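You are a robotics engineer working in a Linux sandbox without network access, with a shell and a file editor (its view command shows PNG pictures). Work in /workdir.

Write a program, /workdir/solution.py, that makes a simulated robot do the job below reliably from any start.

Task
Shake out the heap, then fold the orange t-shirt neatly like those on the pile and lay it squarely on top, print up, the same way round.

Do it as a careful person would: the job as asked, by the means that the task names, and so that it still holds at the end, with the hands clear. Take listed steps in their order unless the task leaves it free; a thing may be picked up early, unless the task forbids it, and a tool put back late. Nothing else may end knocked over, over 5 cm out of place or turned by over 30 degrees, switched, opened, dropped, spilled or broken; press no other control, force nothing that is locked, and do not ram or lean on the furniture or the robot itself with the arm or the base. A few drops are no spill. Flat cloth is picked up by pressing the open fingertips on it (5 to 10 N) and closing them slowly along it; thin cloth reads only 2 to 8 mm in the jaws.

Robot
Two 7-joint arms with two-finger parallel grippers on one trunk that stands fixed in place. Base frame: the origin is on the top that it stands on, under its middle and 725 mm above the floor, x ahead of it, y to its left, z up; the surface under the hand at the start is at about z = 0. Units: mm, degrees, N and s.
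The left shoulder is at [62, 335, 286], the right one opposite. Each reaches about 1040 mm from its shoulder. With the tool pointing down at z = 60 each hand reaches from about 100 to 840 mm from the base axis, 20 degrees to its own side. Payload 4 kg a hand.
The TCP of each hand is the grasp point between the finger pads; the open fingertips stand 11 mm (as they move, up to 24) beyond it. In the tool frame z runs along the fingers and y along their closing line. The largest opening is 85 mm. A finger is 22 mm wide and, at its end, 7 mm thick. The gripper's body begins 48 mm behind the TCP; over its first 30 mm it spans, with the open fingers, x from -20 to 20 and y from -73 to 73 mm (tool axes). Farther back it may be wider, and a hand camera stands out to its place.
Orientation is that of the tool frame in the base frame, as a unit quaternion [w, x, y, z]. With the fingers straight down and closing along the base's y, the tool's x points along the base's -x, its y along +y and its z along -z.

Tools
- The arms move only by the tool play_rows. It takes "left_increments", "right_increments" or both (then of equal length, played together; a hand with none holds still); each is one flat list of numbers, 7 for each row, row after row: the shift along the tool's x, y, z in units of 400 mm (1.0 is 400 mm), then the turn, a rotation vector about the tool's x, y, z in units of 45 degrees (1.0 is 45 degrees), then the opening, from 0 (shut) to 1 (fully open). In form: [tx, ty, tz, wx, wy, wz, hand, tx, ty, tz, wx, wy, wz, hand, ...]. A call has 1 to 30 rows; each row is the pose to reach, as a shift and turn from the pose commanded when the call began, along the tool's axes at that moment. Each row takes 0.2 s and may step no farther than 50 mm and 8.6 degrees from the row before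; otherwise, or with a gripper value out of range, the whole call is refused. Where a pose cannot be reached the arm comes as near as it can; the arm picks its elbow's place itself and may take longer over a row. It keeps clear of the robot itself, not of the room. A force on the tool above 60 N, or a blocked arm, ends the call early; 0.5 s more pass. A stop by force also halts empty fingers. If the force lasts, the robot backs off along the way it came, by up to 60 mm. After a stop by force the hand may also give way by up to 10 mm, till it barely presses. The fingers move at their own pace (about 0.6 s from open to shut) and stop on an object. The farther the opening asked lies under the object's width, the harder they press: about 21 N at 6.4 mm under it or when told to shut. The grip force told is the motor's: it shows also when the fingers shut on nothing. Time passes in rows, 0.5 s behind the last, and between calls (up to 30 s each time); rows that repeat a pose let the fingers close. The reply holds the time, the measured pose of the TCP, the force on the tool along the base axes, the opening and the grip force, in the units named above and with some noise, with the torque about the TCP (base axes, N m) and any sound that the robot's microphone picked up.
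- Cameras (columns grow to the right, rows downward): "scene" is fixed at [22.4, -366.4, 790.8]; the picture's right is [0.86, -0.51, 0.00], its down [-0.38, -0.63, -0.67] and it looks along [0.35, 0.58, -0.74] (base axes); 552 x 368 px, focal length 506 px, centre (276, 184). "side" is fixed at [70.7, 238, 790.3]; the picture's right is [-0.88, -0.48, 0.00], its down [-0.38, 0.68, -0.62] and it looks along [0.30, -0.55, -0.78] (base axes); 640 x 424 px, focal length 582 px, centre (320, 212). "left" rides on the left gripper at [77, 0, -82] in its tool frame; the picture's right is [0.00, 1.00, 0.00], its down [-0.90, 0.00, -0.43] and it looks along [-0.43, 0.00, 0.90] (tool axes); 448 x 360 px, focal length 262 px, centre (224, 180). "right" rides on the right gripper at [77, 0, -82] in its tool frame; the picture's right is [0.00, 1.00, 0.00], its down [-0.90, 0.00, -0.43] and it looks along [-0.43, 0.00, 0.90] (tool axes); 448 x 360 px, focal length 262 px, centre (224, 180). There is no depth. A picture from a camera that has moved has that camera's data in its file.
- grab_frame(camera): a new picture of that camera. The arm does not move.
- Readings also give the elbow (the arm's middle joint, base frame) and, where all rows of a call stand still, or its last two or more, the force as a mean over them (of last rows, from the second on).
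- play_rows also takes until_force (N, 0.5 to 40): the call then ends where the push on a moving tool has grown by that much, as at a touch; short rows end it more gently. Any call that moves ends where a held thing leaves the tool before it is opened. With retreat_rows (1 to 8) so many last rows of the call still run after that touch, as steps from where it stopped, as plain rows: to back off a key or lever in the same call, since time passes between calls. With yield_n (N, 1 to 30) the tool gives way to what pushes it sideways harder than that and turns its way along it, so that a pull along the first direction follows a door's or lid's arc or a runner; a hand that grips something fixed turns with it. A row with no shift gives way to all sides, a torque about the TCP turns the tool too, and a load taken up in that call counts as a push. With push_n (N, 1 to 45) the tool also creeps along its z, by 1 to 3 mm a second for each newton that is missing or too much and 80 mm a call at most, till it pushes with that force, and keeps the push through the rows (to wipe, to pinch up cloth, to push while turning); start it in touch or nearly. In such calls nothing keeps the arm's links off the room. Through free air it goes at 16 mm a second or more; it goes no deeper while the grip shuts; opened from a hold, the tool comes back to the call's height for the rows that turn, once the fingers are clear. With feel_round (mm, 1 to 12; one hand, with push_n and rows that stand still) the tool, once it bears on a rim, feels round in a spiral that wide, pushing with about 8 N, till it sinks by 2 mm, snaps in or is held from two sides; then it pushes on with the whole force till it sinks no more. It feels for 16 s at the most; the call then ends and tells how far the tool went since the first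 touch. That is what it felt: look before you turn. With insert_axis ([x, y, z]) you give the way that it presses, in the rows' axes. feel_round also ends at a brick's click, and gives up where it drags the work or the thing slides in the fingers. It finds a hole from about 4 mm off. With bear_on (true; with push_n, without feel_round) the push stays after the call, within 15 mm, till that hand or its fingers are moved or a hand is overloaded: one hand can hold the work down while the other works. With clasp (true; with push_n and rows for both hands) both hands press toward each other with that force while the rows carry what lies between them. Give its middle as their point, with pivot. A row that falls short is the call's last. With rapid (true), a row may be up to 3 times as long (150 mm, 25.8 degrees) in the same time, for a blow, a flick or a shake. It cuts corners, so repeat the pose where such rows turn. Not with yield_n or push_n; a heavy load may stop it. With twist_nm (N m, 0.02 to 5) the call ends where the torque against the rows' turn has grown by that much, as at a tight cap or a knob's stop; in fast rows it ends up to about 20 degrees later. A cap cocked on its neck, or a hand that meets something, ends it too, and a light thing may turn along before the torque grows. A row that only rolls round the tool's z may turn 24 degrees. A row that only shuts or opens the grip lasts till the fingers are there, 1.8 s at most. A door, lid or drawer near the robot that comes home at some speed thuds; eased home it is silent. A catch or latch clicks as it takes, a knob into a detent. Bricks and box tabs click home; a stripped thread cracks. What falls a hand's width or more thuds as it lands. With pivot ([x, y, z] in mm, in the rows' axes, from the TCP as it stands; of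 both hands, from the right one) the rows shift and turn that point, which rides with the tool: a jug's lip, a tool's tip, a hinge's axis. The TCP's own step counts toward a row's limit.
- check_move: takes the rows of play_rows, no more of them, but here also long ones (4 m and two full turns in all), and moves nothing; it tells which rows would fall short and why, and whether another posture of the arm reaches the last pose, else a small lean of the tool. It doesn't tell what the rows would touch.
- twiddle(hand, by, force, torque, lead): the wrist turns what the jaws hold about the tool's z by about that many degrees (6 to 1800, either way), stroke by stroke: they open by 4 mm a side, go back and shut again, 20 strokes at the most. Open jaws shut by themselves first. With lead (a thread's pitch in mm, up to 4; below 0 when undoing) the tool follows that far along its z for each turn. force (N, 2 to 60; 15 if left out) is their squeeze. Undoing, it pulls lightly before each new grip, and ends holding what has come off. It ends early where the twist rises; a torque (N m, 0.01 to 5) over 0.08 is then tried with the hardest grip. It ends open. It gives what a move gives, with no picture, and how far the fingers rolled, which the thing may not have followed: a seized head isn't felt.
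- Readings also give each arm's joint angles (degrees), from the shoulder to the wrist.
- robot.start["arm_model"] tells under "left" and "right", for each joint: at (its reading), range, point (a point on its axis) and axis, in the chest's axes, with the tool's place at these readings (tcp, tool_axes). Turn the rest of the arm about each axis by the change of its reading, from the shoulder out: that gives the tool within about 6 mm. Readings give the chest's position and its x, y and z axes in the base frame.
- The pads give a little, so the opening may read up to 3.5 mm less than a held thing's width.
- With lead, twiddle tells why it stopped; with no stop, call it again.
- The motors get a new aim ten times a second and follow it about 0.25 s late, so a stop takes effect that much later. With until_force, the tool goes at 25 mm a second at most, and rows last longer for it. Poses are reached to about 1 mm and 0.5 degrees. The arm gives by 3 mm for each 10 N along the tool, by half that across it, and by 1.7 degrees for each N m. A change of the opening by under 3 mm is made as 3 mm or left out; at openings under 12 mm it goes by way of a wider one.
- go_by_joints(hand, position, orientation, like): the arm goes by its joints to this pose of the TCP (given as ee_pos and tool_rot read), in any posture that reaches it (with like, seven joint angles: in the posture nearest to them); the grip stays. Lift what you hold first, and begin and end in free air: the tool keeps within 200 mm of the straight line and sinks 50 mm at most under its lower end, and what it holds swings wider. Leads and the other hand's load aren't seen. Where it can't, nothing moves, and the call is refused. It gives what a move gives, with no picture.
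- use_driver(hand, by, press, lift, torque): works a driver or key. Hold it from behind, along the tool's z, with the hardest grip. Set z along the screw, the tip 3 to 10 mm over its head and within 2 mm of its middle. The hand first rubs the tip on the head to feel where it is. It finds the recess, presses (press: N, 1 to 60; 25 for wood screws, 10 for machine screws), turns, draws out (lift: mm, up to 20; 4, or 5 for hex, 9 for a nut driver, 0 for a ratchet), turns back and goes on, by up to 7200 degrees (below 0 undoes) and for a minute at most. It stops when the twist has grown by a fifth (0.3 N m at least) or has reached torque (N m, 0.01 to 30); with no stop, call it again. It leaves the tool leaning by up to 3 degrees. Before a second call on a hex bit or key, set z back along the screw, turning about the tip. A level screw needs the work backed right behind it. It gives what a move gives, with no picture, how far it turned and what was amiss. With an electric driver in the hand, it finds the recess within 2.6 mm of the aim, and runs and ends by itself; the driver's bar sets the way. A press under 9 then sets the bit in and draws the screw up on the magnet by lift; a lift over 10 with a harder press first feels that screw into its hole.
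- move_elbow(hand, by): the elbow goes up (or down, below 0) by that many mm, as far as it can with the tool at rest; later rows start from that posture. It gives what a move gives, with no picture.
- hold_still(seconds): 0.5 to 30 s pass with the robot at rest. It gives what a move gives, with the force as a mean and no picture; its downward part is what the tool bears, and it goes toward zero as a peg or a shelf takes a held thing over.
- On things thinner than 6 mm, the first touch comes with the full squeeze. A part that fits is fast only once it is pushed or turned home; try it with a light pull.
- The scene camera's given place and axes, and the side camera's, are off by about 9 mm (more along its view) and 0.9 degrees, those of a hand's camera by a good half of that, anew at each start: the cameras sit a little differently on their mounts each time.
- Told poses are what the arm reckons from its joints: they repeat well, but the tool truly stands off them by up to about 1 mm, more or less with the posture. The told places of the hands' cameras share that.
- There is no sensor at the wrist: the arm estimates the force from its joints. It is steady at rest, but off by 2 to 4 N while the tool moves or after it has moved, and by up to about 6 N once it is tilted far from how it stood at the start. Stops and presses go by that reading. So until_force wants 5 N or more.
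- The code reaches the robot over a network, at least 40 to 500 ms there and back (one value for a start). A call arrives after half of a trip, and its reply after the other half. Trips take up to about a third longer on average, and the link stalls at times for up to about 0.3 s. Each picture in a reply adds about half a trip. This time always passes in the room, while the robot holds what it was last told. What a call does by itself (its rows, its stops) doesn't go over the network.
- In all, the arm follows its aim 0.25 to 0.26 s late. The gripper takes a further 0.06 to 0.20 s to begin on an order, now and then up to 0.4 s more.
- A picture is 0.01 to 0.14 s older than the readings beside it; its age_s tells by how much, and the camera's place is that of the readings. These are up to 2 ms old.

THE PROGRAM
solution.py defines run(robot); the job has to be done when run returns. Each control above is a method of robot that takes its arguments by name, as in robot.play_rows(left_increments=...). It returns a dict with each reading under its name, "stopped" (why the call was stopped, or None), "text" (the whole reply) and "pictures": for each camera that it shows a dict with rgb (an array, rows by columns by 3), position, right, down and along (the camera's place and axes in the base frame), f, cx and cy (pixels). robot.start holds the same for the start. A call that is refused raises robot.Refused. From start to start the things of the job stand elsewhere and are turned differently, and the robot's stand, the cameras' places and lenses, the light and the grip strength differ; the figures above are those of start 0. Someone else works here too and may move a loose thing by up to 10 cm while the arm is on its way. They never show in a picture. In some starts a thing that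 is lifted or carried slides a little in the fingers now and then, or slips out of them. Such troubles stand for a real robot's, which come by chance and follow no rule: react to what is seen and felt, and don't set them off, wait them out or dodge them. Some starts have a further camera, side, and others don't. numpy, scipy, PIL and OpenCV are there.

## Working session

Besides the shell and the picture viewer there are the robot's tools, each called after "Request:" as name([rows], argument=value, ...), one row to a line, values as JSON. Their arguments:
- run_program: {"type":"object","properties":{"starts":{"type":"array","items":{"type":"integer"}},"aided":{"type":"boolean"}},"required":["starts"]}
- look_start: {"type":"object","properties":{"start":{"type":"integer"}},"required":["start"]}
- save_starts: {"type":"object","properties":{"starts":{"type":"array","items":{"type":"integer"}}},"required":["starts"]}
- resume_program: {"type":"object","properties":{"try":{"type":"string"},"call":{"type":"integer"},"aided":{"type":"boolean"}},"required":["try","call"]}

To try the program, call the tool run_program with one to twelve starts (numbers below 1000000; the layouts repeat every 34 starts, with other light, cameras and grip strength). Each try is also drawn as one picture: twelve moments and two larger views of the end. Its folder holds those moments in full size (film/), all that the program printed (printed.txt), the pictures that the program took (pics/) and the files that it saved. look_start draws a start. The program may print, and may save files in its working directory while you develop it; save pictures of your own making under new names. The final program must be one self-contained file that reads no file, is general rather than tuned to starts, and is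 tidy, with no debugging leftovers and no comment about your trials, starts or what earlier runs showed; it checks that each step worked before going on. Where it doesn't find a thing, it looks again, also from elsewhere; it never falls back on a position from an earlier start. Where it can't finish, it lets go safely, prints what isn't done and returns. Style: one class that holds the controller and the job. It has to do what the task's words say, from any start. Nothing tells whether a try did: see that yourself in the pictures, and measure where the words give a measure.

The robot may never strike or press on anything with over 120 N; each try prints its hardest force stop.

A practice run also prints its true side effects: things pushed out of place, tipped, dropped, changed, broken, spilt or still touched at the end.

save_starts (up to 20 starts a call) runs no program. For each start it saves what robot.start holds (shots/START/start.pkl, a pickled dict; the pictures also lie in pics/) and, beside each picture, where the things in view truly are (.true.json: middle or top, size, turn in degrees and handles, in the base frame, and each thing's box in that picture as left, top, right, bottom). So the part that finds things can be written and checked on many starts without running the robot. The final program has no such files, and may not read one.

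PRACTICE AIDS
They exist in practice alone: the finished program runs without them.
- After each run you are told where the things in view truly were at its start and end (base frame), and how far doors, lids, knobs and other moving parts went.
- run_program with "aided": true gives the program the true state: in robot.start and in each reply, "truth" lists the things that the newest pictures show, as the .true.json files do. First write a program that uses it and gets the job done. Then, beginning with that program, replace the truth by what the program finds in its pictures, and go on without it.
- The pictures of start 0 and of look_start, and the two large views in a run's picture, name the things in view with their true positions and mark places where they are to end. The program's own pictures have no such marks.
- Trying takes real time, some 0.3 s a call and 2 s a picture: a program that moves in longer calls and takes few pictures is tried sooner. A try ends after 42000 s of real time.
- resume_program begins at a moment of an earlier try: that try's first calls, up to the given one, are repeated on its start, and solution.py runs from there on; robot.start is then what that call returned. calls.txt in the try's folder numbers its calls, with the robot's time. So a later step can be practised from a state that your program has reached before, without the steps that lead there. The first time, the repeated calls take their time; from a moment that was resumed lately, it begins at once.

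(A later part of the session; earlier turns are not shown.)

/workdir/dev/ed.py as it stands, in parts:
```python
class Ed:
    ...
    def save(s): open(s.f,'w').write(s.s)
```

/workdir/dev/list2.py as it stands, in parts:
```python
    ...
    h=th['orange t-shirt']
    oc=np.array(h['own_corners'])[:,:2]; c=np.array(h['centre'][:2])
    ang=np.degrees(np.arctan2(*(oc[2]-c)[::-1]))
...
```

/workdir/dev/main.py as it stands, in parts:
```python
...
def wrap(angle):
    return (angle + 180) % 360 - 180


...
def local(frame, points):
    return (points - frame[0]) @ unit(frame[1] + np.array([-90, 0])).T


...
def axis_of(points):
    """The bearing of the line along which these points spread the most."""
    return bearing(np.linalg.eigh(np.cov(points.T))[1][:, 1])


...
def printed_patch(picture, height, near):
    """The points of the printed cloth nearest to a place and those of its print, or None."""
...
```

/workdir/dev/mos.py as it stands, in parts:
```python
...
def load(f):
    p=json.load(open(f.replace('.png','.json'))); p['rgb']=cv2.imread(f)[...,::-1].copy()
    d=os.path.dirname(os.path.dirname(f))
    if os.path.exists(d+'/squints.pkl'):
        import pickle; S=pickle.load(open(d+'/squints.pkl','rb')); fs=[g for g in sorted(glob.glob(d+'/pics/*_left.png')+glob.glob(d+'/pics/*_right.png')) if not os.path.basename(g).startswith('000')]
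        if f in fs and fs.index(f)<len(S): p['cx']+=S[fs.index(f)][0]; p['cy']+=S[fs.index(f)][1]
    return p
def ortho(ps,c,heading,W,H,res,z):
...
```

```bash
cd /workdir/dev; python3 t024.py; cat films.py; python3 films.py t.jpg 024:308 024:309 024:311 024:314 024:315 024:317; cat hold2.py; cat w22.py; python3 w22.py 022
```

```text
308 mid [-1, -12] neck [4, 96] hem [[-47, 85], [42, 86]] cuffs [[-44, 12], [33, 1]]
309 mid [17, -14] neck [25, 105] hem [[-102, 83], [95, 12]] cuffs [[103, 34], [15, 36]]
310 mid [1, -7] neck [-11, 104] hem [[-36, 93], [55, 81]] cuffs [[-8, 32], [50, 7]]
311 mid [-5, -12] neck [-25, 107] hem [[-57, 74], [55, 66]] cuffs [[2, 21], [47, 12]]
312 mid [4, -9] neck [6, 111] hem [[-52, 71], [49, 71]] cuffs [[-38, 40], [52, 22]]
313 mid [2, -15] neck [7, 101] hem [[-77, 74], [67, 61]] cuffs [[-56, 22], [60, 40]]
314 mid [-8, -16] neck [-2, 105] hem [[-99, 62], [54, 51]] cuffs [[7, 10], [49, 22]]
315 mid [2, -11] neck [-5, 103] hem [[-101, 68], [34, 88]] cuffs [[-14, 54], [49, 10]]
316 mid [-3, -10] neck [-10, 102] hem [[-65, 91], [35, 80]] cuffs [[-42, 20], [46, 16]]
317 mid [-6, -15] neck [-20, 98] hem [[-47, 76], [37, 84]] cuffs [[-54, 30], [56, 21]]
318 mid [-5, -15] neck [-3, 99] hem [[-39, 72], [39, 81]] cuffs [[-51, 25], [-38, -1]]
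319 mid [4, -3] neck [18, 107] hem [[-53, 88], [62, 96]] cuffs [[-13, 47], [54, 26]]
import sys,glob
from PIL import Image, ImageDraw
ds=[glob.glob(f'/workdir/runs/{a.replace(":","_start")}')[0] for a in sys.argv[2:]]; n=min(4,len(ds))
out=Image.new('RGB',(n*400,-(-len(ds)//n)*380))
for k,d in enumerate(ds):
    im=Image.open(d+'/film.png').convert('RGB').crop((790,610,1130,930)).resize((400,376),Image.LANCZOS)
    ImageDraw.Draw(im).text((4,4),d[-12:],fill=(255,255,0)); out.paste(im,(k%n*400,k//n*380))
out.save(sys.argv[1],quality=88)
import sys,os,time,pickle; sys.path.insert(0,'/workdir/dev')
from mock2 import *
import main as M
from why import why
def job(st):
    f=f'/tmp/m/survey{st}.pkl'; j=M.ShirtFolder(Mock2(st)); j.gains={h:np.ones(3) for h in M.HANDS}
    if os.path.exists(f): vars(j).update(pickle.load(open(f,'rb'))); j.robot.q={h:j.joints(h) for h in M.HANDS}
    else: j.survey(); pickle.dump({k:v for k,v in vars(j).items() if k!='robot'},open(f,'wb'))
    return j
def tl(plan,k,e): return ','.join(f"l{plan[x][k,4:6]@e:.0f}p{plan[x][k,4:6]@M.left_of(e):.0f}" for x in M.HANDS)
if __name__=='__main__':
  for st in map(int,sys.argv[1:]):
    j=job(st); print(st,j.pile[0].round(),round(j.pile[1]))
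    for hold in (M.BY_FOLD._replace(margins=(20,20)),M.BY_FOLD._replace(margins=(40,40)),M.BY_SHOULDERS):
      for cut in (0,1,2):
        grips = np.array([(1, 0), (-1, 0)]) * (np.c_[list(hold.margins)] - hold.widths[1] * j.pile_size[0] / 2)
        paths = j.carry_paths((j.pile[0], j.pile[1] - hold.end), grips, j.pile_size[1], hold)
        paths=[p[-5:len(p)-cut].copy() for p in paths]
        for p in paths: p[-1,4]=2
        c,w,plan,h=j.share(paths,M.CARRYING); e=M.unit(j.pile[1]-hold.end)
        print('  ',hold.end,hold.margins,cut,f'c{c:.0f} w{w:.0f}',h[0],tl(plan,2,e),'|',tl(plan,-3,e),why(j,plan),flush=True)
import sys,re,glob,pickle,cv2,numpy as np
sys.path.insert(0,'/workdir/dev')
from main import *
from mos import ortho
ims=[]
for d in sorted(glob.glob(f'/workdir/runs/{sys.argv[1]}_start*')):
    log=open(d+'/log.txt').read(); ks=[int(k) for k in re.findall(r'see_shirt #(\d+)',log)]
    m=re.findall(r'align \[\[\[(.*?), (.*?)\], (.*?)\]',log)[-1]; f=(np.array([float(m[0]),float(m[1])]),float(m[2]))
    S=local(f,np.load(f'{d}/cloth{ks[-2]}.npy')); P=local(f,np.load(f'{d}/cloth{ks[-1]}.npy'))
    sec=lambda Q,y:(lambda x:f'{x.min():4.0f}/{x.max():3.0f}')(Q[np.abs(Q[:,1]-y)<5,0])
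    y0=P[:,1].min()
    print(d[-3:],'strip',*[sec(S,y) for y in (25,120,215,300,380)],'| packet',*[sec(P,y0+y) for y in (20,100,175)],'len',round(np.ptp(P[:,1])),round(S[:,1].max()))
    p,pile,_=pickle.load(open(d+'/end0.pkl','rb')); im=ortho([p],pile[0],pile[1],270,290,0.7,62).copy()
    cv2.rectangle(im,(int((135-94.5)/.7),int((145-114.5)/.7)),(int((135+94.5)/.7),int((145+114.5)/.7)),(0,255,255),1); cv2.putText(im,d[-3:],(3,14),0,.5,(255,255,0),1); ims.append(im)
while len(ims)%4: ims.append(0*ims[0])
cv2.imwrite('/tmp/f.jpg',np.vstack([np.hstack(ims[i:i+4]) for i in range(0,len(ims),4)])[...,::-1],[cv2.IMWRITE_JPEG_QUALITY,88])
273 strip  -91/ 87  -89/ 91  -92/ 91  -90/ 90  -88/ 90 | packet  -93/ 92  -88/ 92  -86/ 90 len 228 444
284 strip  -82/ 83  -87/ 85  -87/ 89  -86/ 86  -83/ 85 | packet  -92/ 85  -97/ 88  -88/ 83 len 225 439
285 strip  -77/ 80  -85/ 83  -86/ 85  -87/ 85  -86/ 87 | packet  -87/ 89  -87/ 89  -83/ 90 len 218 437
288 strip  -79/ 79  -78/ 87  -85/ 88  -86/ 81  -84/ 81 | packet  -86/ 88  -87/ 89  -83/ 86 len 217 430
290 strip  -86/ 90  -91/ 93  -89/ 88  -87/ 87  -81/ 87 | packet  -89/ 93  -87/ 97  -85/ 92 len 232 442
292 strip  -86/ 85  -91/ 90  -91/ 93  -91/ 89  -89/ 91 | packet  -94/ 91  -93/ 93  -89/ 92 len 223 447
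296 strip  -85/ 85  -86/ 87  -89/ 86  -87/ 86  -86/ 90 | packet  -89/ 88  -87/ 92  -87/ 89 len 227 445
298 strip  -84/ 95  -91/ 87  -93/ 91  -91/ 91  -93/ 92 | packet  -92/ 93  -92/ 95  -91/ 94 len 223 454
300 strip  -84/ 84  -88/ 85  -90/ 91  -90/ 90  -88/ 91 | packet  -92/ 92  -91/ 93  -88/ 92 len 229 447
302 strip  -89/ 88  -92/ 93  -95/ 95  -96/ 95  -93/ 95 | packet  -95/ 94  -96/ 97  -93/ 98 len 226 445
303 strip  -84/ 82  -84/ 88  -86/ 86  -88/ 85  -80/ 85 | packet  -84/ 88  -90/ 90  -85/ 91 len 227 441
305 strip  -87/ 84  -88/ 90  -90/ 88  -88/ 87  -92/ 89 | packet  -91/ 90  -89/ 91  -95/ 91 len 225 443
```

View /workdir/dev/t.jpg

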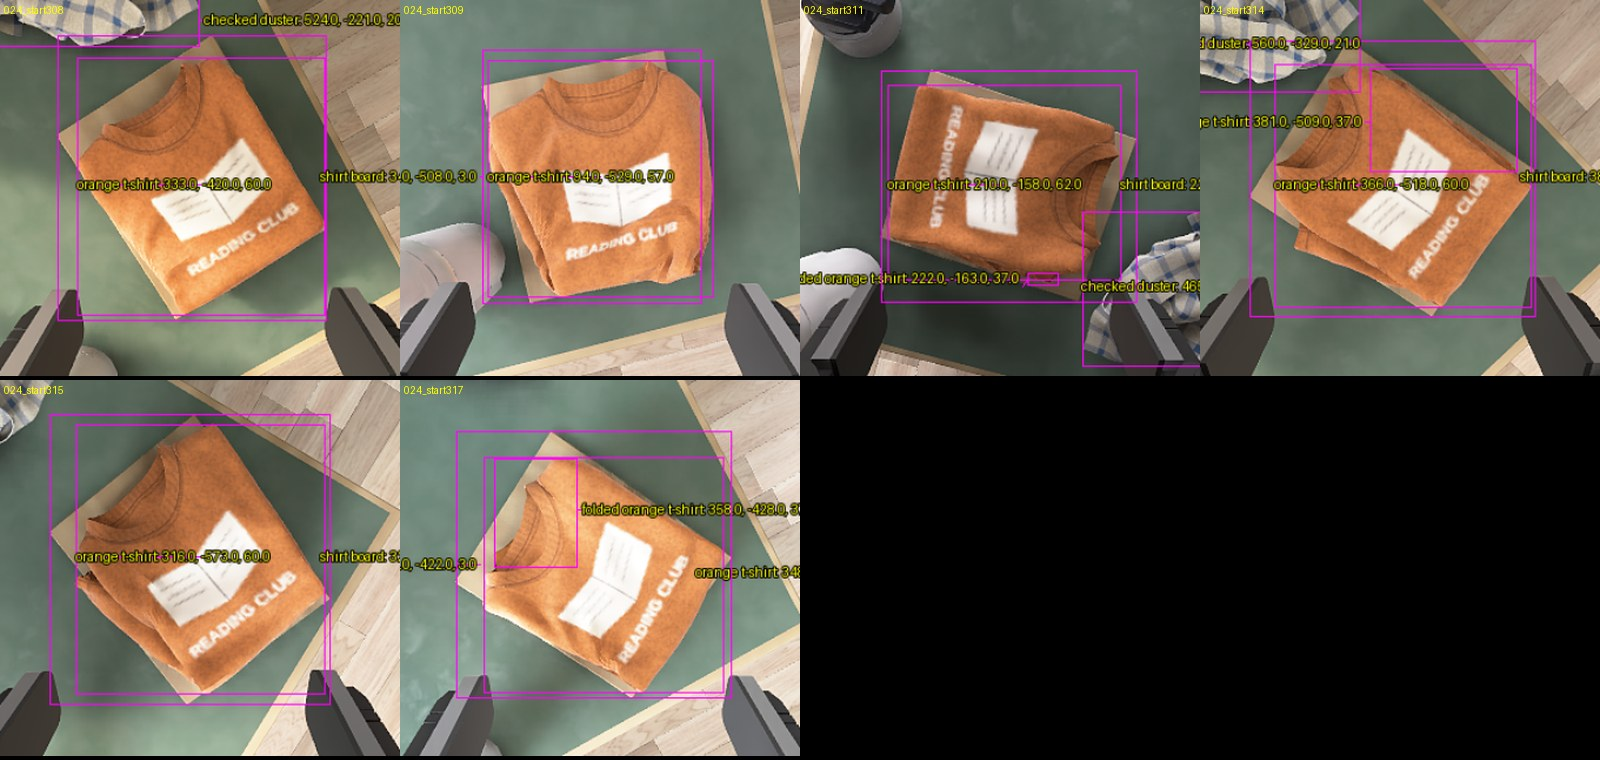

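```bash
cd /workdir/dev; cat > e4.py <<'E'
import sys,re,glob,pickle,cv2,numpy as np
sys.path.insert(0,'/workdir/dev')
from main import *
from mos import ortho
for f in sorted(glob.glob('/workdir/runs/02[12]_start*/end?.pkl')):
    p,pile,T=pickle.load(open(f,'rb')); seen=printed_patch(p,63,pile[0])
    if seen is None: print(f,None); continue
    pts,pr=seen; tp=(np.array(T['f']['centre'][:2]),T['f']['yaw']+90) if 'f' in T else pile
    turn=float(wrap(2*(axis_of(pr)-pile[1]+90))/2); off=local(pile,pr).mean(0)
    r=cv2.minAreaRect(local(pile,pr).astype('f4')); t2=(r[2]+45)%90-45
    o=T['o']; L=lambda q:np.round(local(pile,np.array(q)[...,:2])).astype(int).tolist()
    print(f[-21:-4],'pileerr',L(tp[0]),round(float(wrap(tp[1]-pile[1])),1),'off',np.round(off),'turn',round(turn,1),round(t2,1),'pred',round(off[0]-118*np.tan(np.radians(turn))),'neck',L(o['neck']),'hem',L(o['own_corners'][:2]),'ext',np.round(local(pile,pts).min(0)),np.round(local(pile,pts).max(0)),len(pr))
ims=[]
for s in (254,262,268,271):
  for k in (0,1):
    p,pile,_=pickle.load(open(f'/workdir/runs/021_start{s}/end{k}.pkl','rb')); im=ortho([p],pile[0],pile[1],270,290,0.7,62).copy()
    cv2.rectangle(im,(int((135-94.5)/.7),int((145-114.5)/.7)),(int((135+94.5)/.7),int((145+114.5)/.7)),(0,255,255),1); cv2.putText(im,f'{s} {k}',(3,14),0,.5,(255,255,0),1); ims.append(im)
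cv2.imwrite('/tmp/f.jpg',np.vstack([np.hstack(ims[i:i+4]) for i in range(0,len(ims),4)])[...,::-1],[cv2.IMWRITE_JPEG_QUALITY,88])
E
python3 e4.py; python3 - <<'E'
import pickle
p,pile,T=pickle.load(open('/workdir/runs/022_start284/end0.pkl','rb')); print(T)
E
```

```text
021_start249/end0 pileerr [0, 1] -0.6 off [ -9. -16.] turn 6.2 6.8 pred -22 neck [-23, 105] hem [[-105, 77], [60, 91]] ext [-109. -111.] [109. 120.] 956
021_start249/end1 pileerr [0, 1] -0.6 off [ -9. -16.] turn 6.1 6.8 pred -21 neck [-23, 105] hem [[-105, 77], [59, 92]] ext [-110. -111.] [104. 120.] 952
021_start249/end2 pileerr [3, 0] -0.6 off [ -6. -16.] turn 5.6 7.7 pred -17 neck [-19, 105] hem [[-102, 75], [63, 91]] ext [-108. -111.] [108. 119.] 946
021_start250/end0 pileerr [1, 3] 1.7 off [ -5. -11.] turn 3.1 2.5 pred -12 neck [4, 116] hem [[-109, 88], [89, 94]] ext [-113. -104.] [104. 120.] 935
021_start250/end1 pileerr [8, 2] 0.7 off [  2. -12.] turn 1.2 0.4 pred -1 neck [14, 115] hem [[-103, 89], [98, 91]] ext [ -95. -105.] [111. 118.] 925
021_start250/end2 pileerr [-1, 1] 1.7 off [ -8. -14.] turn 2.0 0.5 pred -12 neck [3, 114] hem [[-106, 87], [83, 91]] ext [-105. -106.] [101. 118.] 945
021_start254/end0 pileerr [0, 2] 0.8 off [-11. -17.] turn 3.8 2.9 pred -19 neck [-11, 108] hem [[-112, 108], [59, 94]] ext [-105. -105.] [100. 119.] 1014
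021_start254/end1 pileerr [0, 2] 0.8 off [ -4. -15.] turn 5.0 1.9 pred -14 neck [-1, 109] hem [[-110, 107], [63, 95]] ext [-101. -104.] [102. 122.] 909
021_start256/end0 pileerr [0, 2] -0.9 off [-12.  -4.] turn 2.0 3.3 pred -17 neck [-15, 116] hem [[-43, 95], [54, 86]] ext [ -93. -103.] [107. 119.] 996
021_start256/end1 pileerr [0, 2] -0.9 off [-13.  -4.] turn 1.9 2.2 pred -17 neck [-16, 116] hem [[-43, 95], [54, 86]] ext [ -94. -103.] [105. 120.] 997
021_start260/end0 pileerr [-2, 1] 0.9 off [ -1. -13.] turn 1.6 1.4 pred -5 neck [5, 118] hem [[-123, 80], [83, 93]] ext [-110. -109.] [110. 126.] 1009
021_start260/end1 pileerr [9, -1] -1.1 off [ 13. -17.] turn -0.6 -1.4 pred 14 neck [22, 115] hem [[-118, 81], [98, 86]] ext [ -86. -112.] [123. 123.] 1000
021_start260/end2 pileerr [-4, -3] -0.1 off [ -1. -18.] turn 1.0 1.4 pred -3 neck [5, 114] hem [[-124, 78], [84, 87]] ext [-106. -114.] [108. 120.] 1015
021_start262/end0 pileerr [0, 1] 0.3 off [ -8. -10.] turn 1.6 1.4 pred -12 neck [-5, 117] hem [[-113, 80], [102, 79]] ext [-116. -105.] [116. 122.] 962
021_start262/end1 pileerr [0, 0] 0.3 off [-3. -9.] turn -0.2 -1.6 pred -2 neck [3, 119] hem [[-110, 82], [100, 76]] ext [-114. -106.] [118. 123.] 946
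021_start266/end0 pileerr [0, 2] -1.3 off [11. 16.] turn -5.7 -7.4 pred 23 neck [31, 123] hem [[-97, 88], [72, 80]] ext [ -99. -105.] [108. 128.] 1061
021_start266/end1 pileerr [0, 2] -1.3 off [10. 16.] turn -5.0 -6.3 pred 20 neck [31, 123] hem [[-97, 88], [71, 79]] ext [-109. -104.] [104. 129.] 1073
021_start266/end2 pileerr [1, 2] -1.3 off [13. 16.] turn -6.0 -7.4 pred 25 neck [34, 122] hem [[-96, 90], [74, 79]] ext [-103. -105.] [107. 127.] 1048
021_start267/end0 pileerr [3, 2] 2.0 off [-4. -7.] turn 0.8 1.0 pred -6 neck [-6, 112] hem [[-49, 87], [41, 86]] ext [ -92. -107.] [ 87. 114.] 1013
021_start267/end1 pileerr [3, 2] 2.0 off [-5. -8.] turn 0.4 1.0 pred -5 neck [-6, 112] hem [[-49, 87], [41, 86]] ext [ -92. -107.] [ 85. 114.] 1028
021_start268/end0 pileerr [1, 1] 0.6 off [-11. -13.] turn 3.7 2.6 pred -19 neck [-15, 115] hem [[-116, 74], [82, 73]] ext [-116. -112.] [134. 121.] 921
021_start268/end1 pileerr [1, 1] 0.6 off [  0. -11.] turn 2.8 2.6 pred -6 neck [-1, 116] hem [[-113, 81], [92, 73]] ext [-113. -111.] [126. 121.] 878
021_start271/end0 pileerr [0, 1] -1.5 off [-7. -2.] turn 0.4 1.2 pred -8 neck [-8, 117] hem [[-61, 85], [48, 83]] ext [ -93. -104.] [ 92. 120.] 1009
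021_start271/end1 pileerr [0, 1] -1.5 off [-3.  0.] turn 2.0 1.2 pred -7 neck [-3, 121] hem [[-61, 88], [49, 85]] ext [ -93. -103.] [ 91. 122.] 898
{}Traceback (most recent call last):
  File "/workdir/dev/e4.py", line 11, in <module>
    o=T['o']; L=lambda q:np.round(local(pile,np.array(q)[...,:2])).astype(int).tolist()
      ~^^^^^
KeyError: 'o'
```

View /tmp/f.jpg

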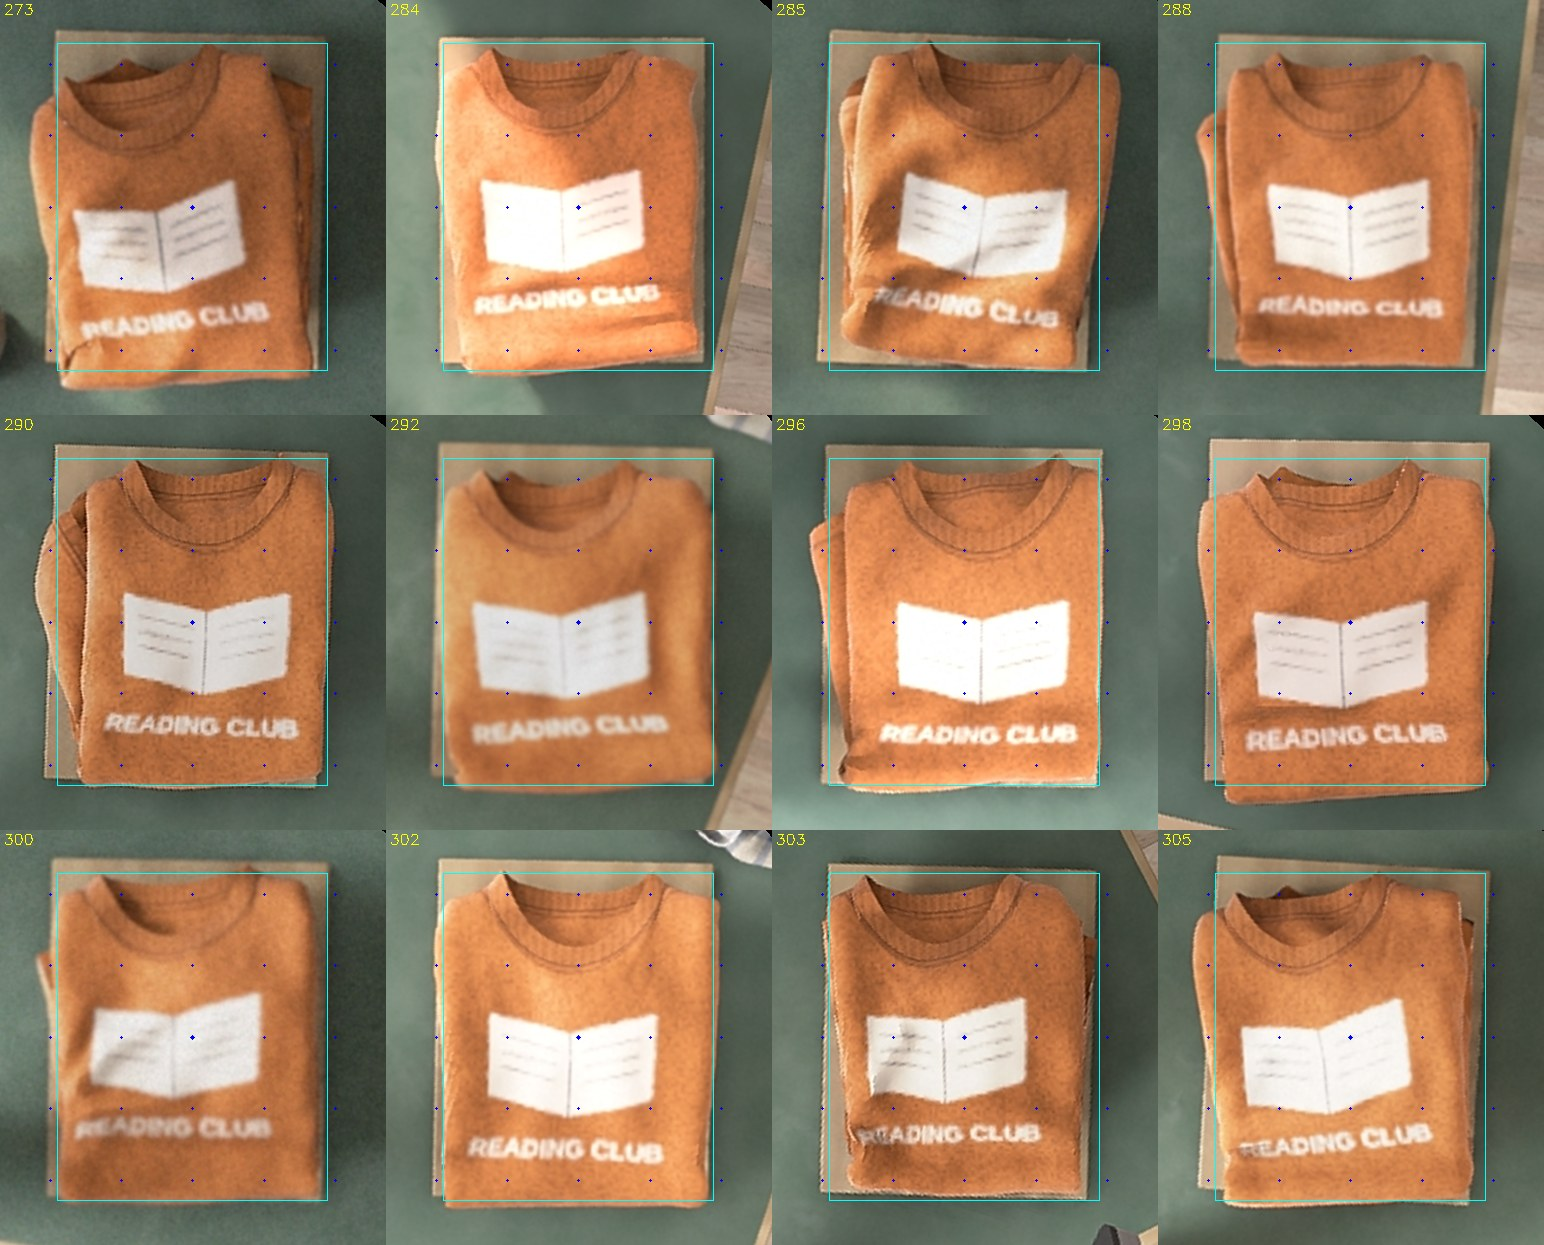

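```bash
cd /workdir/dev; cat mock2.py | head -120; ls /tmp/m | head -80; cat piles.json | head -c 2500
```

```text
# kinematic mock with drawn pictures and a toy shirt
import sys,os,pickle,json,glob,importlib.util; sys.path.insert(0,'/workdir/dev')
from mock import *
from main import GRID,CELL,world,local,PATTERN,unit as U,bearing,norm
def load(path):
    sp=importlib.util.spec_from_file_location('sol',path); m=importlib.util.module_from_spec(sp); sp.loader.exec_module(m); return m
PILES={21:((-20,-600),0),23:((-60,-500),0)}
if os.path.exists('/workdir/dev/piles.json'): PILES.update({int(k):v for k,v in json.load(open('/workdir/dev/piles.json')).items()})
def DUSTER(s):
    d=[x for x in s.start['truth'] if 'duster' in x['name']]
    if not d: return None
    c=np.array(d[0]['corners'])[:,:2]; r=np.array([[542.6,-365.8],[619.2,-267.1],[512.1,-119.],[449.1,-143.2]])
    F=lambda q:(q.mean(0),bearing(np.linalg.svd(q-q.mean(0))[2][0]*np.sign(np.linalg.svd(q-q.mean(0))[2][0][1])))
    return world(F(c),local(F(r),np.array([(560,-340),(622,-290),(627,-252),(572,-175),(517,-135),(485,-137),(487,-260),(537,-340)],float)))
class Mock2(Mock):
    mock=0
    def __init__(s,st):
        super().__init__(st); s.a,s.n,s.tt,s.wd,s.re=table(st); T=s.start['truth']
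        p=[x for x in T if x['name'].startswith('folded') and x['centre'][2]>28]
        s.pile=(np.array(p[0]['centre'][:2]),p[0]['yaw']+90) if p else (np.array(PILES[st%34][0],float),PILES[st%34][1])
        h=[x for x in T if x['name'].startswith('orange')][0]; c=np.array(h['centre'][:2]); ax=bearing(np.array(h['own_corners'][2][:2])-c)
        s.shirt=[world((c,ax),[(0,132),(30,110),(85,30),(80,-50),(25,-95),(5,-120),(-20,-90),(-85,-40),(-80,40),(-25,105)])]; s.duster=DUSTER(s); s.book=None; s.stage=0; s.held={}; s.z=8
    def tips(s): 
        out={}
        for h in HANDS: p,R,_,_=s.arm[h].fk(s.q[h]); out[h]=p+24*R[:,2]
        return out
    def play_rows(s,**k):
        if k.get('until_force')==6:
            n=[a for a in k if "increments" in a][0]; k[n]=k[n][:7*18]; r=super().play_rows(**k); r['stopped']='touch'; return r
        before=s.tips(); w0=dict(s.w); r=super().play_rows(**k); now=s.tips()
        if len(s.held)==2 and now['left'][2]>300: s.high=(now['left']+now['right'])[:2]/2
        for h in HANDS:
            if w0[h]>1 and s.w[h]<1: s.held[h]=now[h][:2]
        if s.held and all(s.w[h]>1 for h in s.held):
            rel={h:before[h][:2] for h in s.held}; s.stage+=1; box=lambda x0,x1,y0,y1:[(x0,y0),(x1,y0),(x1,y1),(x0,y1)]
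            if s.stage<=2:
                hd=bearing(rel['left']-rel['right'])+90; mid=(rel['left']+rel['right'])/2
                if (U(hd)@(s.high-mid)>0)!=(s.stage==2): hd+=180
                if s.stage==1: s.f=(mid-U(hd)*345,hd); s.shirt=[world(s.f,box(-160,160,80,350)),world(s.f,[(-230,345),(230,345),(160,290),(-160,290)])]; s.book=world(s.f,box(-55,55,300,345))
                else: s.f=(mid-U(hd)*26,hd); H=np.r_[PATTERN[:-1]*[189,229],[(30,420),(0,418)]]; s.shirt=[world(s.f,np.r_[H,H[::-1]*[-1,1]])]; s.book=None
            elif s.stage<=4:
                P=local(s.f,s.shirt[0]); side=np.sign(local(s.f,next(iter(s.held.values())))[0]); P[:,0]=side*np.minimum(side*P[:,0],95); s.shirt=[world(s.f,P)]
            elif s.stage==5: P=local(s.f,s.shirt[0]); P[:,1]=np.maximum(P[:,1],200) if local(s.f,next(iter(s.held.values())))[1]<200 else np.minimum(P[:,1],200); s.shirt=[world(s.f,P)]; s.z=18
            else: s.shirt=[]
            s.held={}
        return r
    def grab_frame(s,camera):
        p,R,_,_=s.arm[camera].fk(s.q[camera]); pic=dict(position=p+R@[77,0,-82],right=R@[0,1,0],down=R@[-.903,0,-.43],along=R@[-.43,0,.903],f=262,cx=224,cy=180)
        im=np.full((360,448,3),(215,212,210),np.uint8)
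        u,v=np.meshgrid((np.arange(448)-223.5)/262,(np.arange(360)-179.5)/262); ray=pic['along']+u[...,None]*pic['right']+v[...,None]*pic['down']; ok=ray[...,2]<-.02; ray=ray[...,:2]/np.minimum(ray[...,2:],-.02); XY={}
        def poly(P,z,col):
            if z not in XY: XY[z]=(pic['position'][:2]+ray*(z-pic['position'][2])).astype('f4')
            o=P.min(0)-4; m=np.zeros(((P.max(0)-o+4)/2).astype(int)[::-1],'u1'); cv2.fillPoly(m,[np.round((P-o)*4).astype(np.int32)],1,shift=3)
            im[(cv2.remap(m,((XY[z]-o)/2).astype('f4'),None,cv2.INTER_NEAREST)>0)&ok]=col
        TB=lambda d0,d1,v0,v1:np.array([s.n*(s.wd-d)+s.tt*(s.re+v) for d,v in ((d0,v0),(d0,v1),(d1,v1),(d1,v0))]); box=lambda x0,x1,y0,y1:[(x0,y0),(x1,y0),(x1,y1),(x0,y1)]
        poly(TB(0,800,0,1600),0,(190,155,105)); poly(TB(200,790,10,1590),0,(95,125,100)); s.duster is None or poly(s.duster,10,(190,190,200))
        for c,r in (((60,330),55),((60,-330),55),((-15,0),60)): poly(np.array(c)+r*U(np.arange(0,360,30)),0,(220,220,220))
        poly(world(s.pile,box(-110,110,-130,140)),6,(190,155,105))
        for P in s.shirt: poly(P,s.z,(215,120,55))
        if s.book is not None: poly(s.book,s.z,(240,240,240))
        poly(world(s.pile,box(-89,89,-108,108)),48,(215,120,55)); poly(world(s.pile,box(-55,55,-58,8)),48,(240,240,240))
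        F=np.array([(0,300),(85,240),(105,215),(135,215),(135,270),(90,330),(90,360),(0,360)]); cv2.fillPoly(im,[F],(50,50,50)); cv2.fillPoly(im,[F*[-1,1]+[448,0]],(50,50,50))
        pic['rgb']=im; pic['cx']+=(4 if camera=='left' else -2); pic['cy']+=(-3 if camera=='left' else 5); r=s.reply(); r['pictures']={camera:pic}; return r
if __name__=='__main__':
    os.makedirs('/tmp/m',exist_ok=True); os.chdir('/tmp/m')
    for st in map(int,sys.argv[1:]): load('/workdir/solution.py').run(Mock2(st))
0.log
1.log
10.log
11.log
12.log
13.log
14.log
15.log
16.log
17.log
170.log
171.log
172.log
173.log
174.log
18.log
182.log
183.log
185.log
19.log
195.log
2.log
20.log
202.log
21.log
22.log
23.log
239.log
24.log
25.log
250.log
254.log
26.log
260.log
27.log
273.log
28.log
284.log
285.log
29.log
292.log
3.log
30.log
303.log
31.log
32.log
33.log
4.log
5.log
6.log
7.log
8.log
9.log
c11.log
c13.log
c2.log
c3.log
c5.log
c8.log
fp0.png
fp1.png
fp10.png
fp12.png
fp13.png
fp14.png
fp15.png
fp16.png
fp19.png
fp2.png
fp21.png
fp22.png
fp23.png
fp25.png
fp3.png
fp32.png
fp5.png
fp7.png
fp8.png
fp9.png
stuck2.pkl
{"23":[[-75,-529],1],"21":[[-87,-649],16]}
```

```bash
cd /workdir; ls shots | tr '\n' ' '; python3 - <<'E'
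from PIL import Image
import glob
ims=[]
for s in (1,3,21,23):
    f=glob.glob(f'/workdir/shots/{s}/pics/*scene.png')
    print(s,f)
    if f: ims.append(Image.open(f[0]).convert('RGB').resize((690,460)))
out=Image.new('RGB',(1380,920))
for k,i in enumerate(ims): out.paste(i,(k%2*690,k//2*460))
out.save('/tmp/f.jpg',quality=88)
E
for d in runs/*; do s=${d##*start}; l=$((s%34)); if [ $l = 21 -o $l = 23 -o $l = 3 -o $l = 1 ]; then echo -n "$d($l) "; fi; done
```

```text
0 1 10 1000 1001 1002 1003 1004 1005 1006 1007 1008 1009 1010 1011 1012 1013 1014 1015 1016 1017 1018 1019 1020 1021 1022 1023 1024 1025 1026 1027 1028 1029 1030 1031 1032 1033 1034 1035 1036 1037 1038 11 12 13 14 15 16 161 17 18 19 2 20 21 22 23 24 25 26 27 28 29 3 30 31 32 33 4 5 6 7 8 9 1 ['/workdir/shots/1/pics/000_scene.png']
3 ['/workdir/shots/3/pics/000_scene.png']
21 ['/workdir/shots/21/pics/000_scene.png']
23 ['/workdir/shots/23/pics/000_scene.png']
runs/006_start1(1) runs/006_start3(3) runs/008_start21(21) runs/008_start23(23) runs/008_start3(3) runs/009_start21(21) runs/009_start3(3) runs/016_start137(1) runs/016_start139(3) runs/016_start157(21) runs/016_start159(23) runs/019_start171(1) runs/019_start173(3) runs/020_start207(3) runs/021_start239(1) runs/022_start273(1) runs/024_start309(3) 
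```

View /tmp/f.jpg

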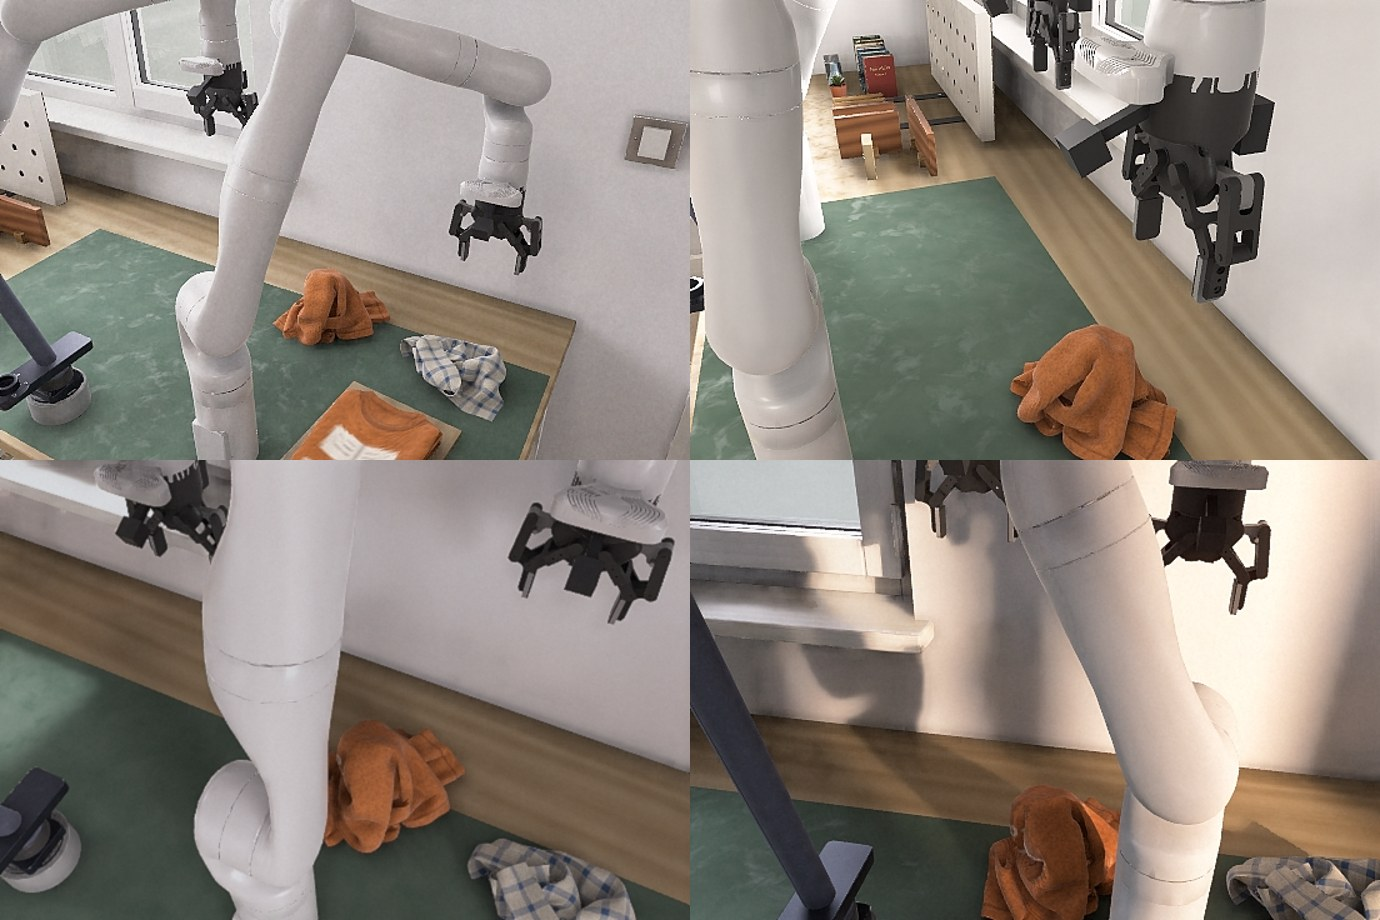

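```bash
cd /workdir/dev; python3 films.py t.jpg 016:157 016:159 016:137 016:139 019:171 019:173 020:207 021:239; for s in 1 3 21 23; do grep -E "study_pile|try_holds|choose_place|plan_carry|pinch|survey" /tmp/m/$s.log | cut -c1-200; done; cat why.py
```

```text
[   1  29.7] study_pile ([[145, -539], 356], [190, 233], 48, 'T', False)
[   1  40.5] survey ('wall', 706, -1)
[   9  40.5] try_holds [(180, (12, 12), 14), (180, (12, 42), 18)]
[  54  40.5] choose_place ([310, -120], 581, 'room', 65, [4, 0, 0, 0, 0], 'n', 0)
[  57  50.8] choose_place ([400, -45], 135, 'room', 72, [1, 1], 'n', 0)
[  58  64.2] pinch (True, 'want', 0, None, {'l': ([389, -188], 'l-15p0', 10), 'r': ([511, -421], 'l-7p0', 17)}, 0)
[  63 134.0] pinch (True, 'want', 0, None, {'r': ([402, -243], 'l-3p0', 20), 'l': ([598, -47], 'l-3p19', 21)}, 0)
[  65 177.8] pinch (True, 'want', 0, None, {'l': ([602, -79], 'l-3p20', 33), 'r': ([420, -326], 'l-3p0', 30)}, 0)
[  67 202.7] pinch (True, 'want', 0, None, {'l': ([390, 165], 'l-3p0', 30), 'r': ([118, 15], 'l-3p8', 30)}, 0)
[  68 227.8] pinch (True, 'want', 0, None, {'r': ([567, -7], 'l-6p19', 42), 'l': ([456, 121], 'l-6p28', 22)}, 0)
[  69 256.8] study_pile ([[151, -534], 356], [191, 233], 48, 'T', False)
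[  75 256.8] plan_carry (5, [(180, (12, 12), 10), (180, (12, 42), 0), (180, (12, 12), 15), (180, (12, 42), 1)], 'size', [198, 233])
[  75 266.2] pinch (True, 'want', 1, None, {'r': ([415, -135], 'l-10p16', 25), 'l': ([326, -38], 'l-10p1', 53)}, 0)
[   1  26.4] study_pile ([[102, -515], 358], [192, 233], 50, 'T', False)
[   1  42.9] study_pile ([[102, -513], 358], [195, 236], 45, 'T', False)
[   1  42.9] survey ('wall', 703, -1)
[  14  42.9] try_holds [(180, (12, 12)), (180, (12, 42)), (180, None)]
[ 418  42.9] choose_place ([337, -112], 604, 'room', 66, [23, 2, 1, 2, 0], 'n', 0)
[ 422  51.8] choose_place ([400, -45], 180, 'room', 125, [0, 1], 'n', 0)
[ 424  64.0] pinch (True, 'want', 0, None, {'l': ([378, -182], 'l0p0', 6), 'r': ([442, -434], 'l-0p0', 6)}, 0)
[ 427 114.0] pinch (True, 'want', 0, None, {'r': ([545, -184], 'l-3p0', 19), 'l': ([542, 94], 'l-3p0', 20)}, 0)
[ 451 136.7] plan_carry (14, 180, (12, 12), 'size', [184, 231])
[ 452 149.3] pinch (True, 'want', 0, None, {'l': ([592, 42], 'l-1p34', 33), 'r': ([519, -255], 'l-3p7', 31)}, 0)
[ 457 176.8] pinch (True, 'want', 8, None, {'l': ([301, 184], 'l-3p0', 30), 'r': ([110, -58], 'l-1p5', 30)}, 0)
[ 460 203.3] pinch (True, 'want', 1, None, {'r': ([532, 93], 'l-6p0', 32), 'l': ([380, 170], 'l-6p7', 15)}, 0)
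[ 460 222.0] study_pile ([[109, -511], 358], [195, 237], 45, 'T', False)
[ 485 222.0] plan_carry (17, 180, (12, 12), 'size', [198, 235])
[ 485 236.4] pinch (True, 'want', 17, None, {'l': ([443, -83], 'l-13p20', 68), 'r': ([295, -13], 'l-9p30', 63)}, 0)
[   1  15.3] study_pile ([[-93, -644], 16], [191, 231], 47, 'T', False)
[   1  15.3] survey ('wall', 511, 0)
[ 107  15.3] choose_place ([139, -162], 249, 'room', -24, [26, 0, 0, 12, 8], 'n', 0)
[ 131  27.3] choose_place ([187, -16], 183, 'room', 50, [0, 1], 'n', 0)
[ 133  41.9] pinch (True, 'want', 0, None, {'l': ([210, -274], 'l-6p0', 37), 'r': ([360, -484], 'l-9p0', 45)}, 0)
[ 138 104.8] pinch (True, 'want', 1, None, {'r': ([330, -147], 'l-3p1', 18), 'l': ([315, 132], 'l-3p1', 18)}, 0)
[ 139 142.1] pinch (True, 'want', 0, None, {'l': ([390, 42], 'l-1p30', 23), 'r': ([346, -254], 'l-3p0', 22)}, 0)
[ 141 168.0] pinch (True, 'want', 0, None, {'l': ([84, 154], 'l-3p16', 30), 'r': ([-82, -100], 'l-3p3', 20)}, 0)
[ 143 208.3] pinch (True, 'want', 1, None, {'l': ([325, 93], 'l-6p0', 16), 'r': ([166, 153], 'l-5p2', 23)}, 0)
[ 144 235.8] study_pile ([[-87, -649], 16], [191, 231], 48, 'T', False)
[ 151 261.0] pinch (True, 'want', 16, None, {'r': ([253, -91], 'l-10p18', 62), 'l': ([99, -36], 'l-9p19', 47)}, 0)
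[   1  26.8] study_pile ([[-82, -526], 1], [190, 231], 49, 'T', False)
[   1  26.8] survey ('wall', 456, -1)
[ 218  26.8] choose_place ([104, -203], 246, 'room', -32, [36, 2, 0, 6, 38], 'n', 0)
[ 296  32.8] choose_place ([149, 1], 181, 'room', 81, [1, 4], 'n', 0)
[ 298  47.9] pinch (True, 'want', 0, None, {'l': ([106, -119], 'l-1p0', 34), 'r': ([253, -319], 'l-22p0', 38)}, 0)
[ 303 109.0] pinch (True, 'want', 3, None, {'r': ([288, -136], 'l-4p19', 16), 'l': ([280, 144], 'l-3p1', 38)}, 0)
[ 305 149.2] pinch (True, 'want', 0, None, {'l': ([367, -21], 'l-1p31', 12), 'r': ([305, -310], 'l-4p1', 24)}, 0)
[ 307 172.1] pinch (True, 'want', 0, None, {'l': ([72, 122], 'l-2p10', 27), 'r': ([-110, -123], 'l-3p1', 37)}, 0)
[ 309 212.7] pinch (True, 'want', 0, None, {'l': ([308, 40], 'l-6p3', 21), 'r': ([155, 111], 'l-6p9', 33)}, 0)
[ 309 237.5] study_pile ([[-75, -529], 1], [190, 231], 49, 'T', False)
[ 316 260.5] pinch (True, 'want', 17, None, {'r': ([224, -139], 'l-13p20', 74), 'l': ([74, -76], 'l-11p0', 25)}, 0)
import sys; sys.path.insert(0,'/workdir/dev')
from main import *
import main, mock2
def parts(job,hand,q):
    balls=job.balls(hand,q); x,y,z=np.moveaxis(balls,-1,0); along,wall=np.moveaxis(-local(job.wall,balls[...,:2]),-1,0)
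    P={'wall':wall-RADII-(2*np.abs(q[...,2:3])+3*over(35-np.abs(q[...,5:6])))*ELBOW_SHARE,'sill':np.sqrt(over(wall-62)**2+over(np.abs(z-185)-20)**2+over(job.sill-along)**2)-RADII,
       'foot':np.sqrt(over(np.abs(x+25)-65)**2+y**2+over(z-100)**2)-32-RADII,'mast':np.hypot(np.hypot(x+.3*over(z-110),y),over(z-900))-22-RADII}
    for side,s in job.shoulder.items():
        g=np.minimum(np.hypot(norm(balls[...,:2]-s[:2]),over(z-s[2]))-55,norm(balls-s)-78)-RADII
        if side==hand: g[...,11:]=999
        P['base'+side[0]]=g
    P['table']=z+15-RADII; P['things']=np.hypot(lookup(job.things,balls[...,:2]),over(z-45))+15-RADII; P['table'][...,0]=P['things'][...,0]=999
    low,high=job.arm[hand]['range'].T; P['joint']=np.minimum(q-low,high-q)*[3,3,3,7,3,4,3]; P['stretch']=2*(q[...,3:4]-12); P['wrist']=14+np.abs(q[...,5:6])
    return P
def why(job,plan):
    out=[]; B={}
    for h,w in plan.items():
        poses=between(w,120,30); q=job.track(h,job.solve(h,w[0]),poses); B[h]=job.balls(h,q)
        for k,v in parts(job,h,q).items():
            if v.min()<21:
                i,j=np.unravel_index(v.argmin(),v.shape); out.append(f'{h[0]}:{k}{j}@{norm(w[:,:3]-poses[i,:3]).argmin()}/{len(w)}={v.min():.0f}')
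        m=norm(job.chain(h,q)[0]-poses[:,:3]).max(); jp=np.abs(np.diff(q,axis=0)).max(initial=0)
        if m>4: out.append(f'{h[0]}:miss{m:.0f}')
        if jp>57: out.append(f'{h[0]}:jump{jp:.0f}')
    a=job.apart(*[job.rate(h,w[None],np.zeros(1))[3][0] for h,w in plan.items()]); t=np.arange(len(a))/2
    if a.min()<21: out.append(f'apart@{t[a.argmin()]:.1f}={a.min():.0f}')
    return ' '.join(out)
```

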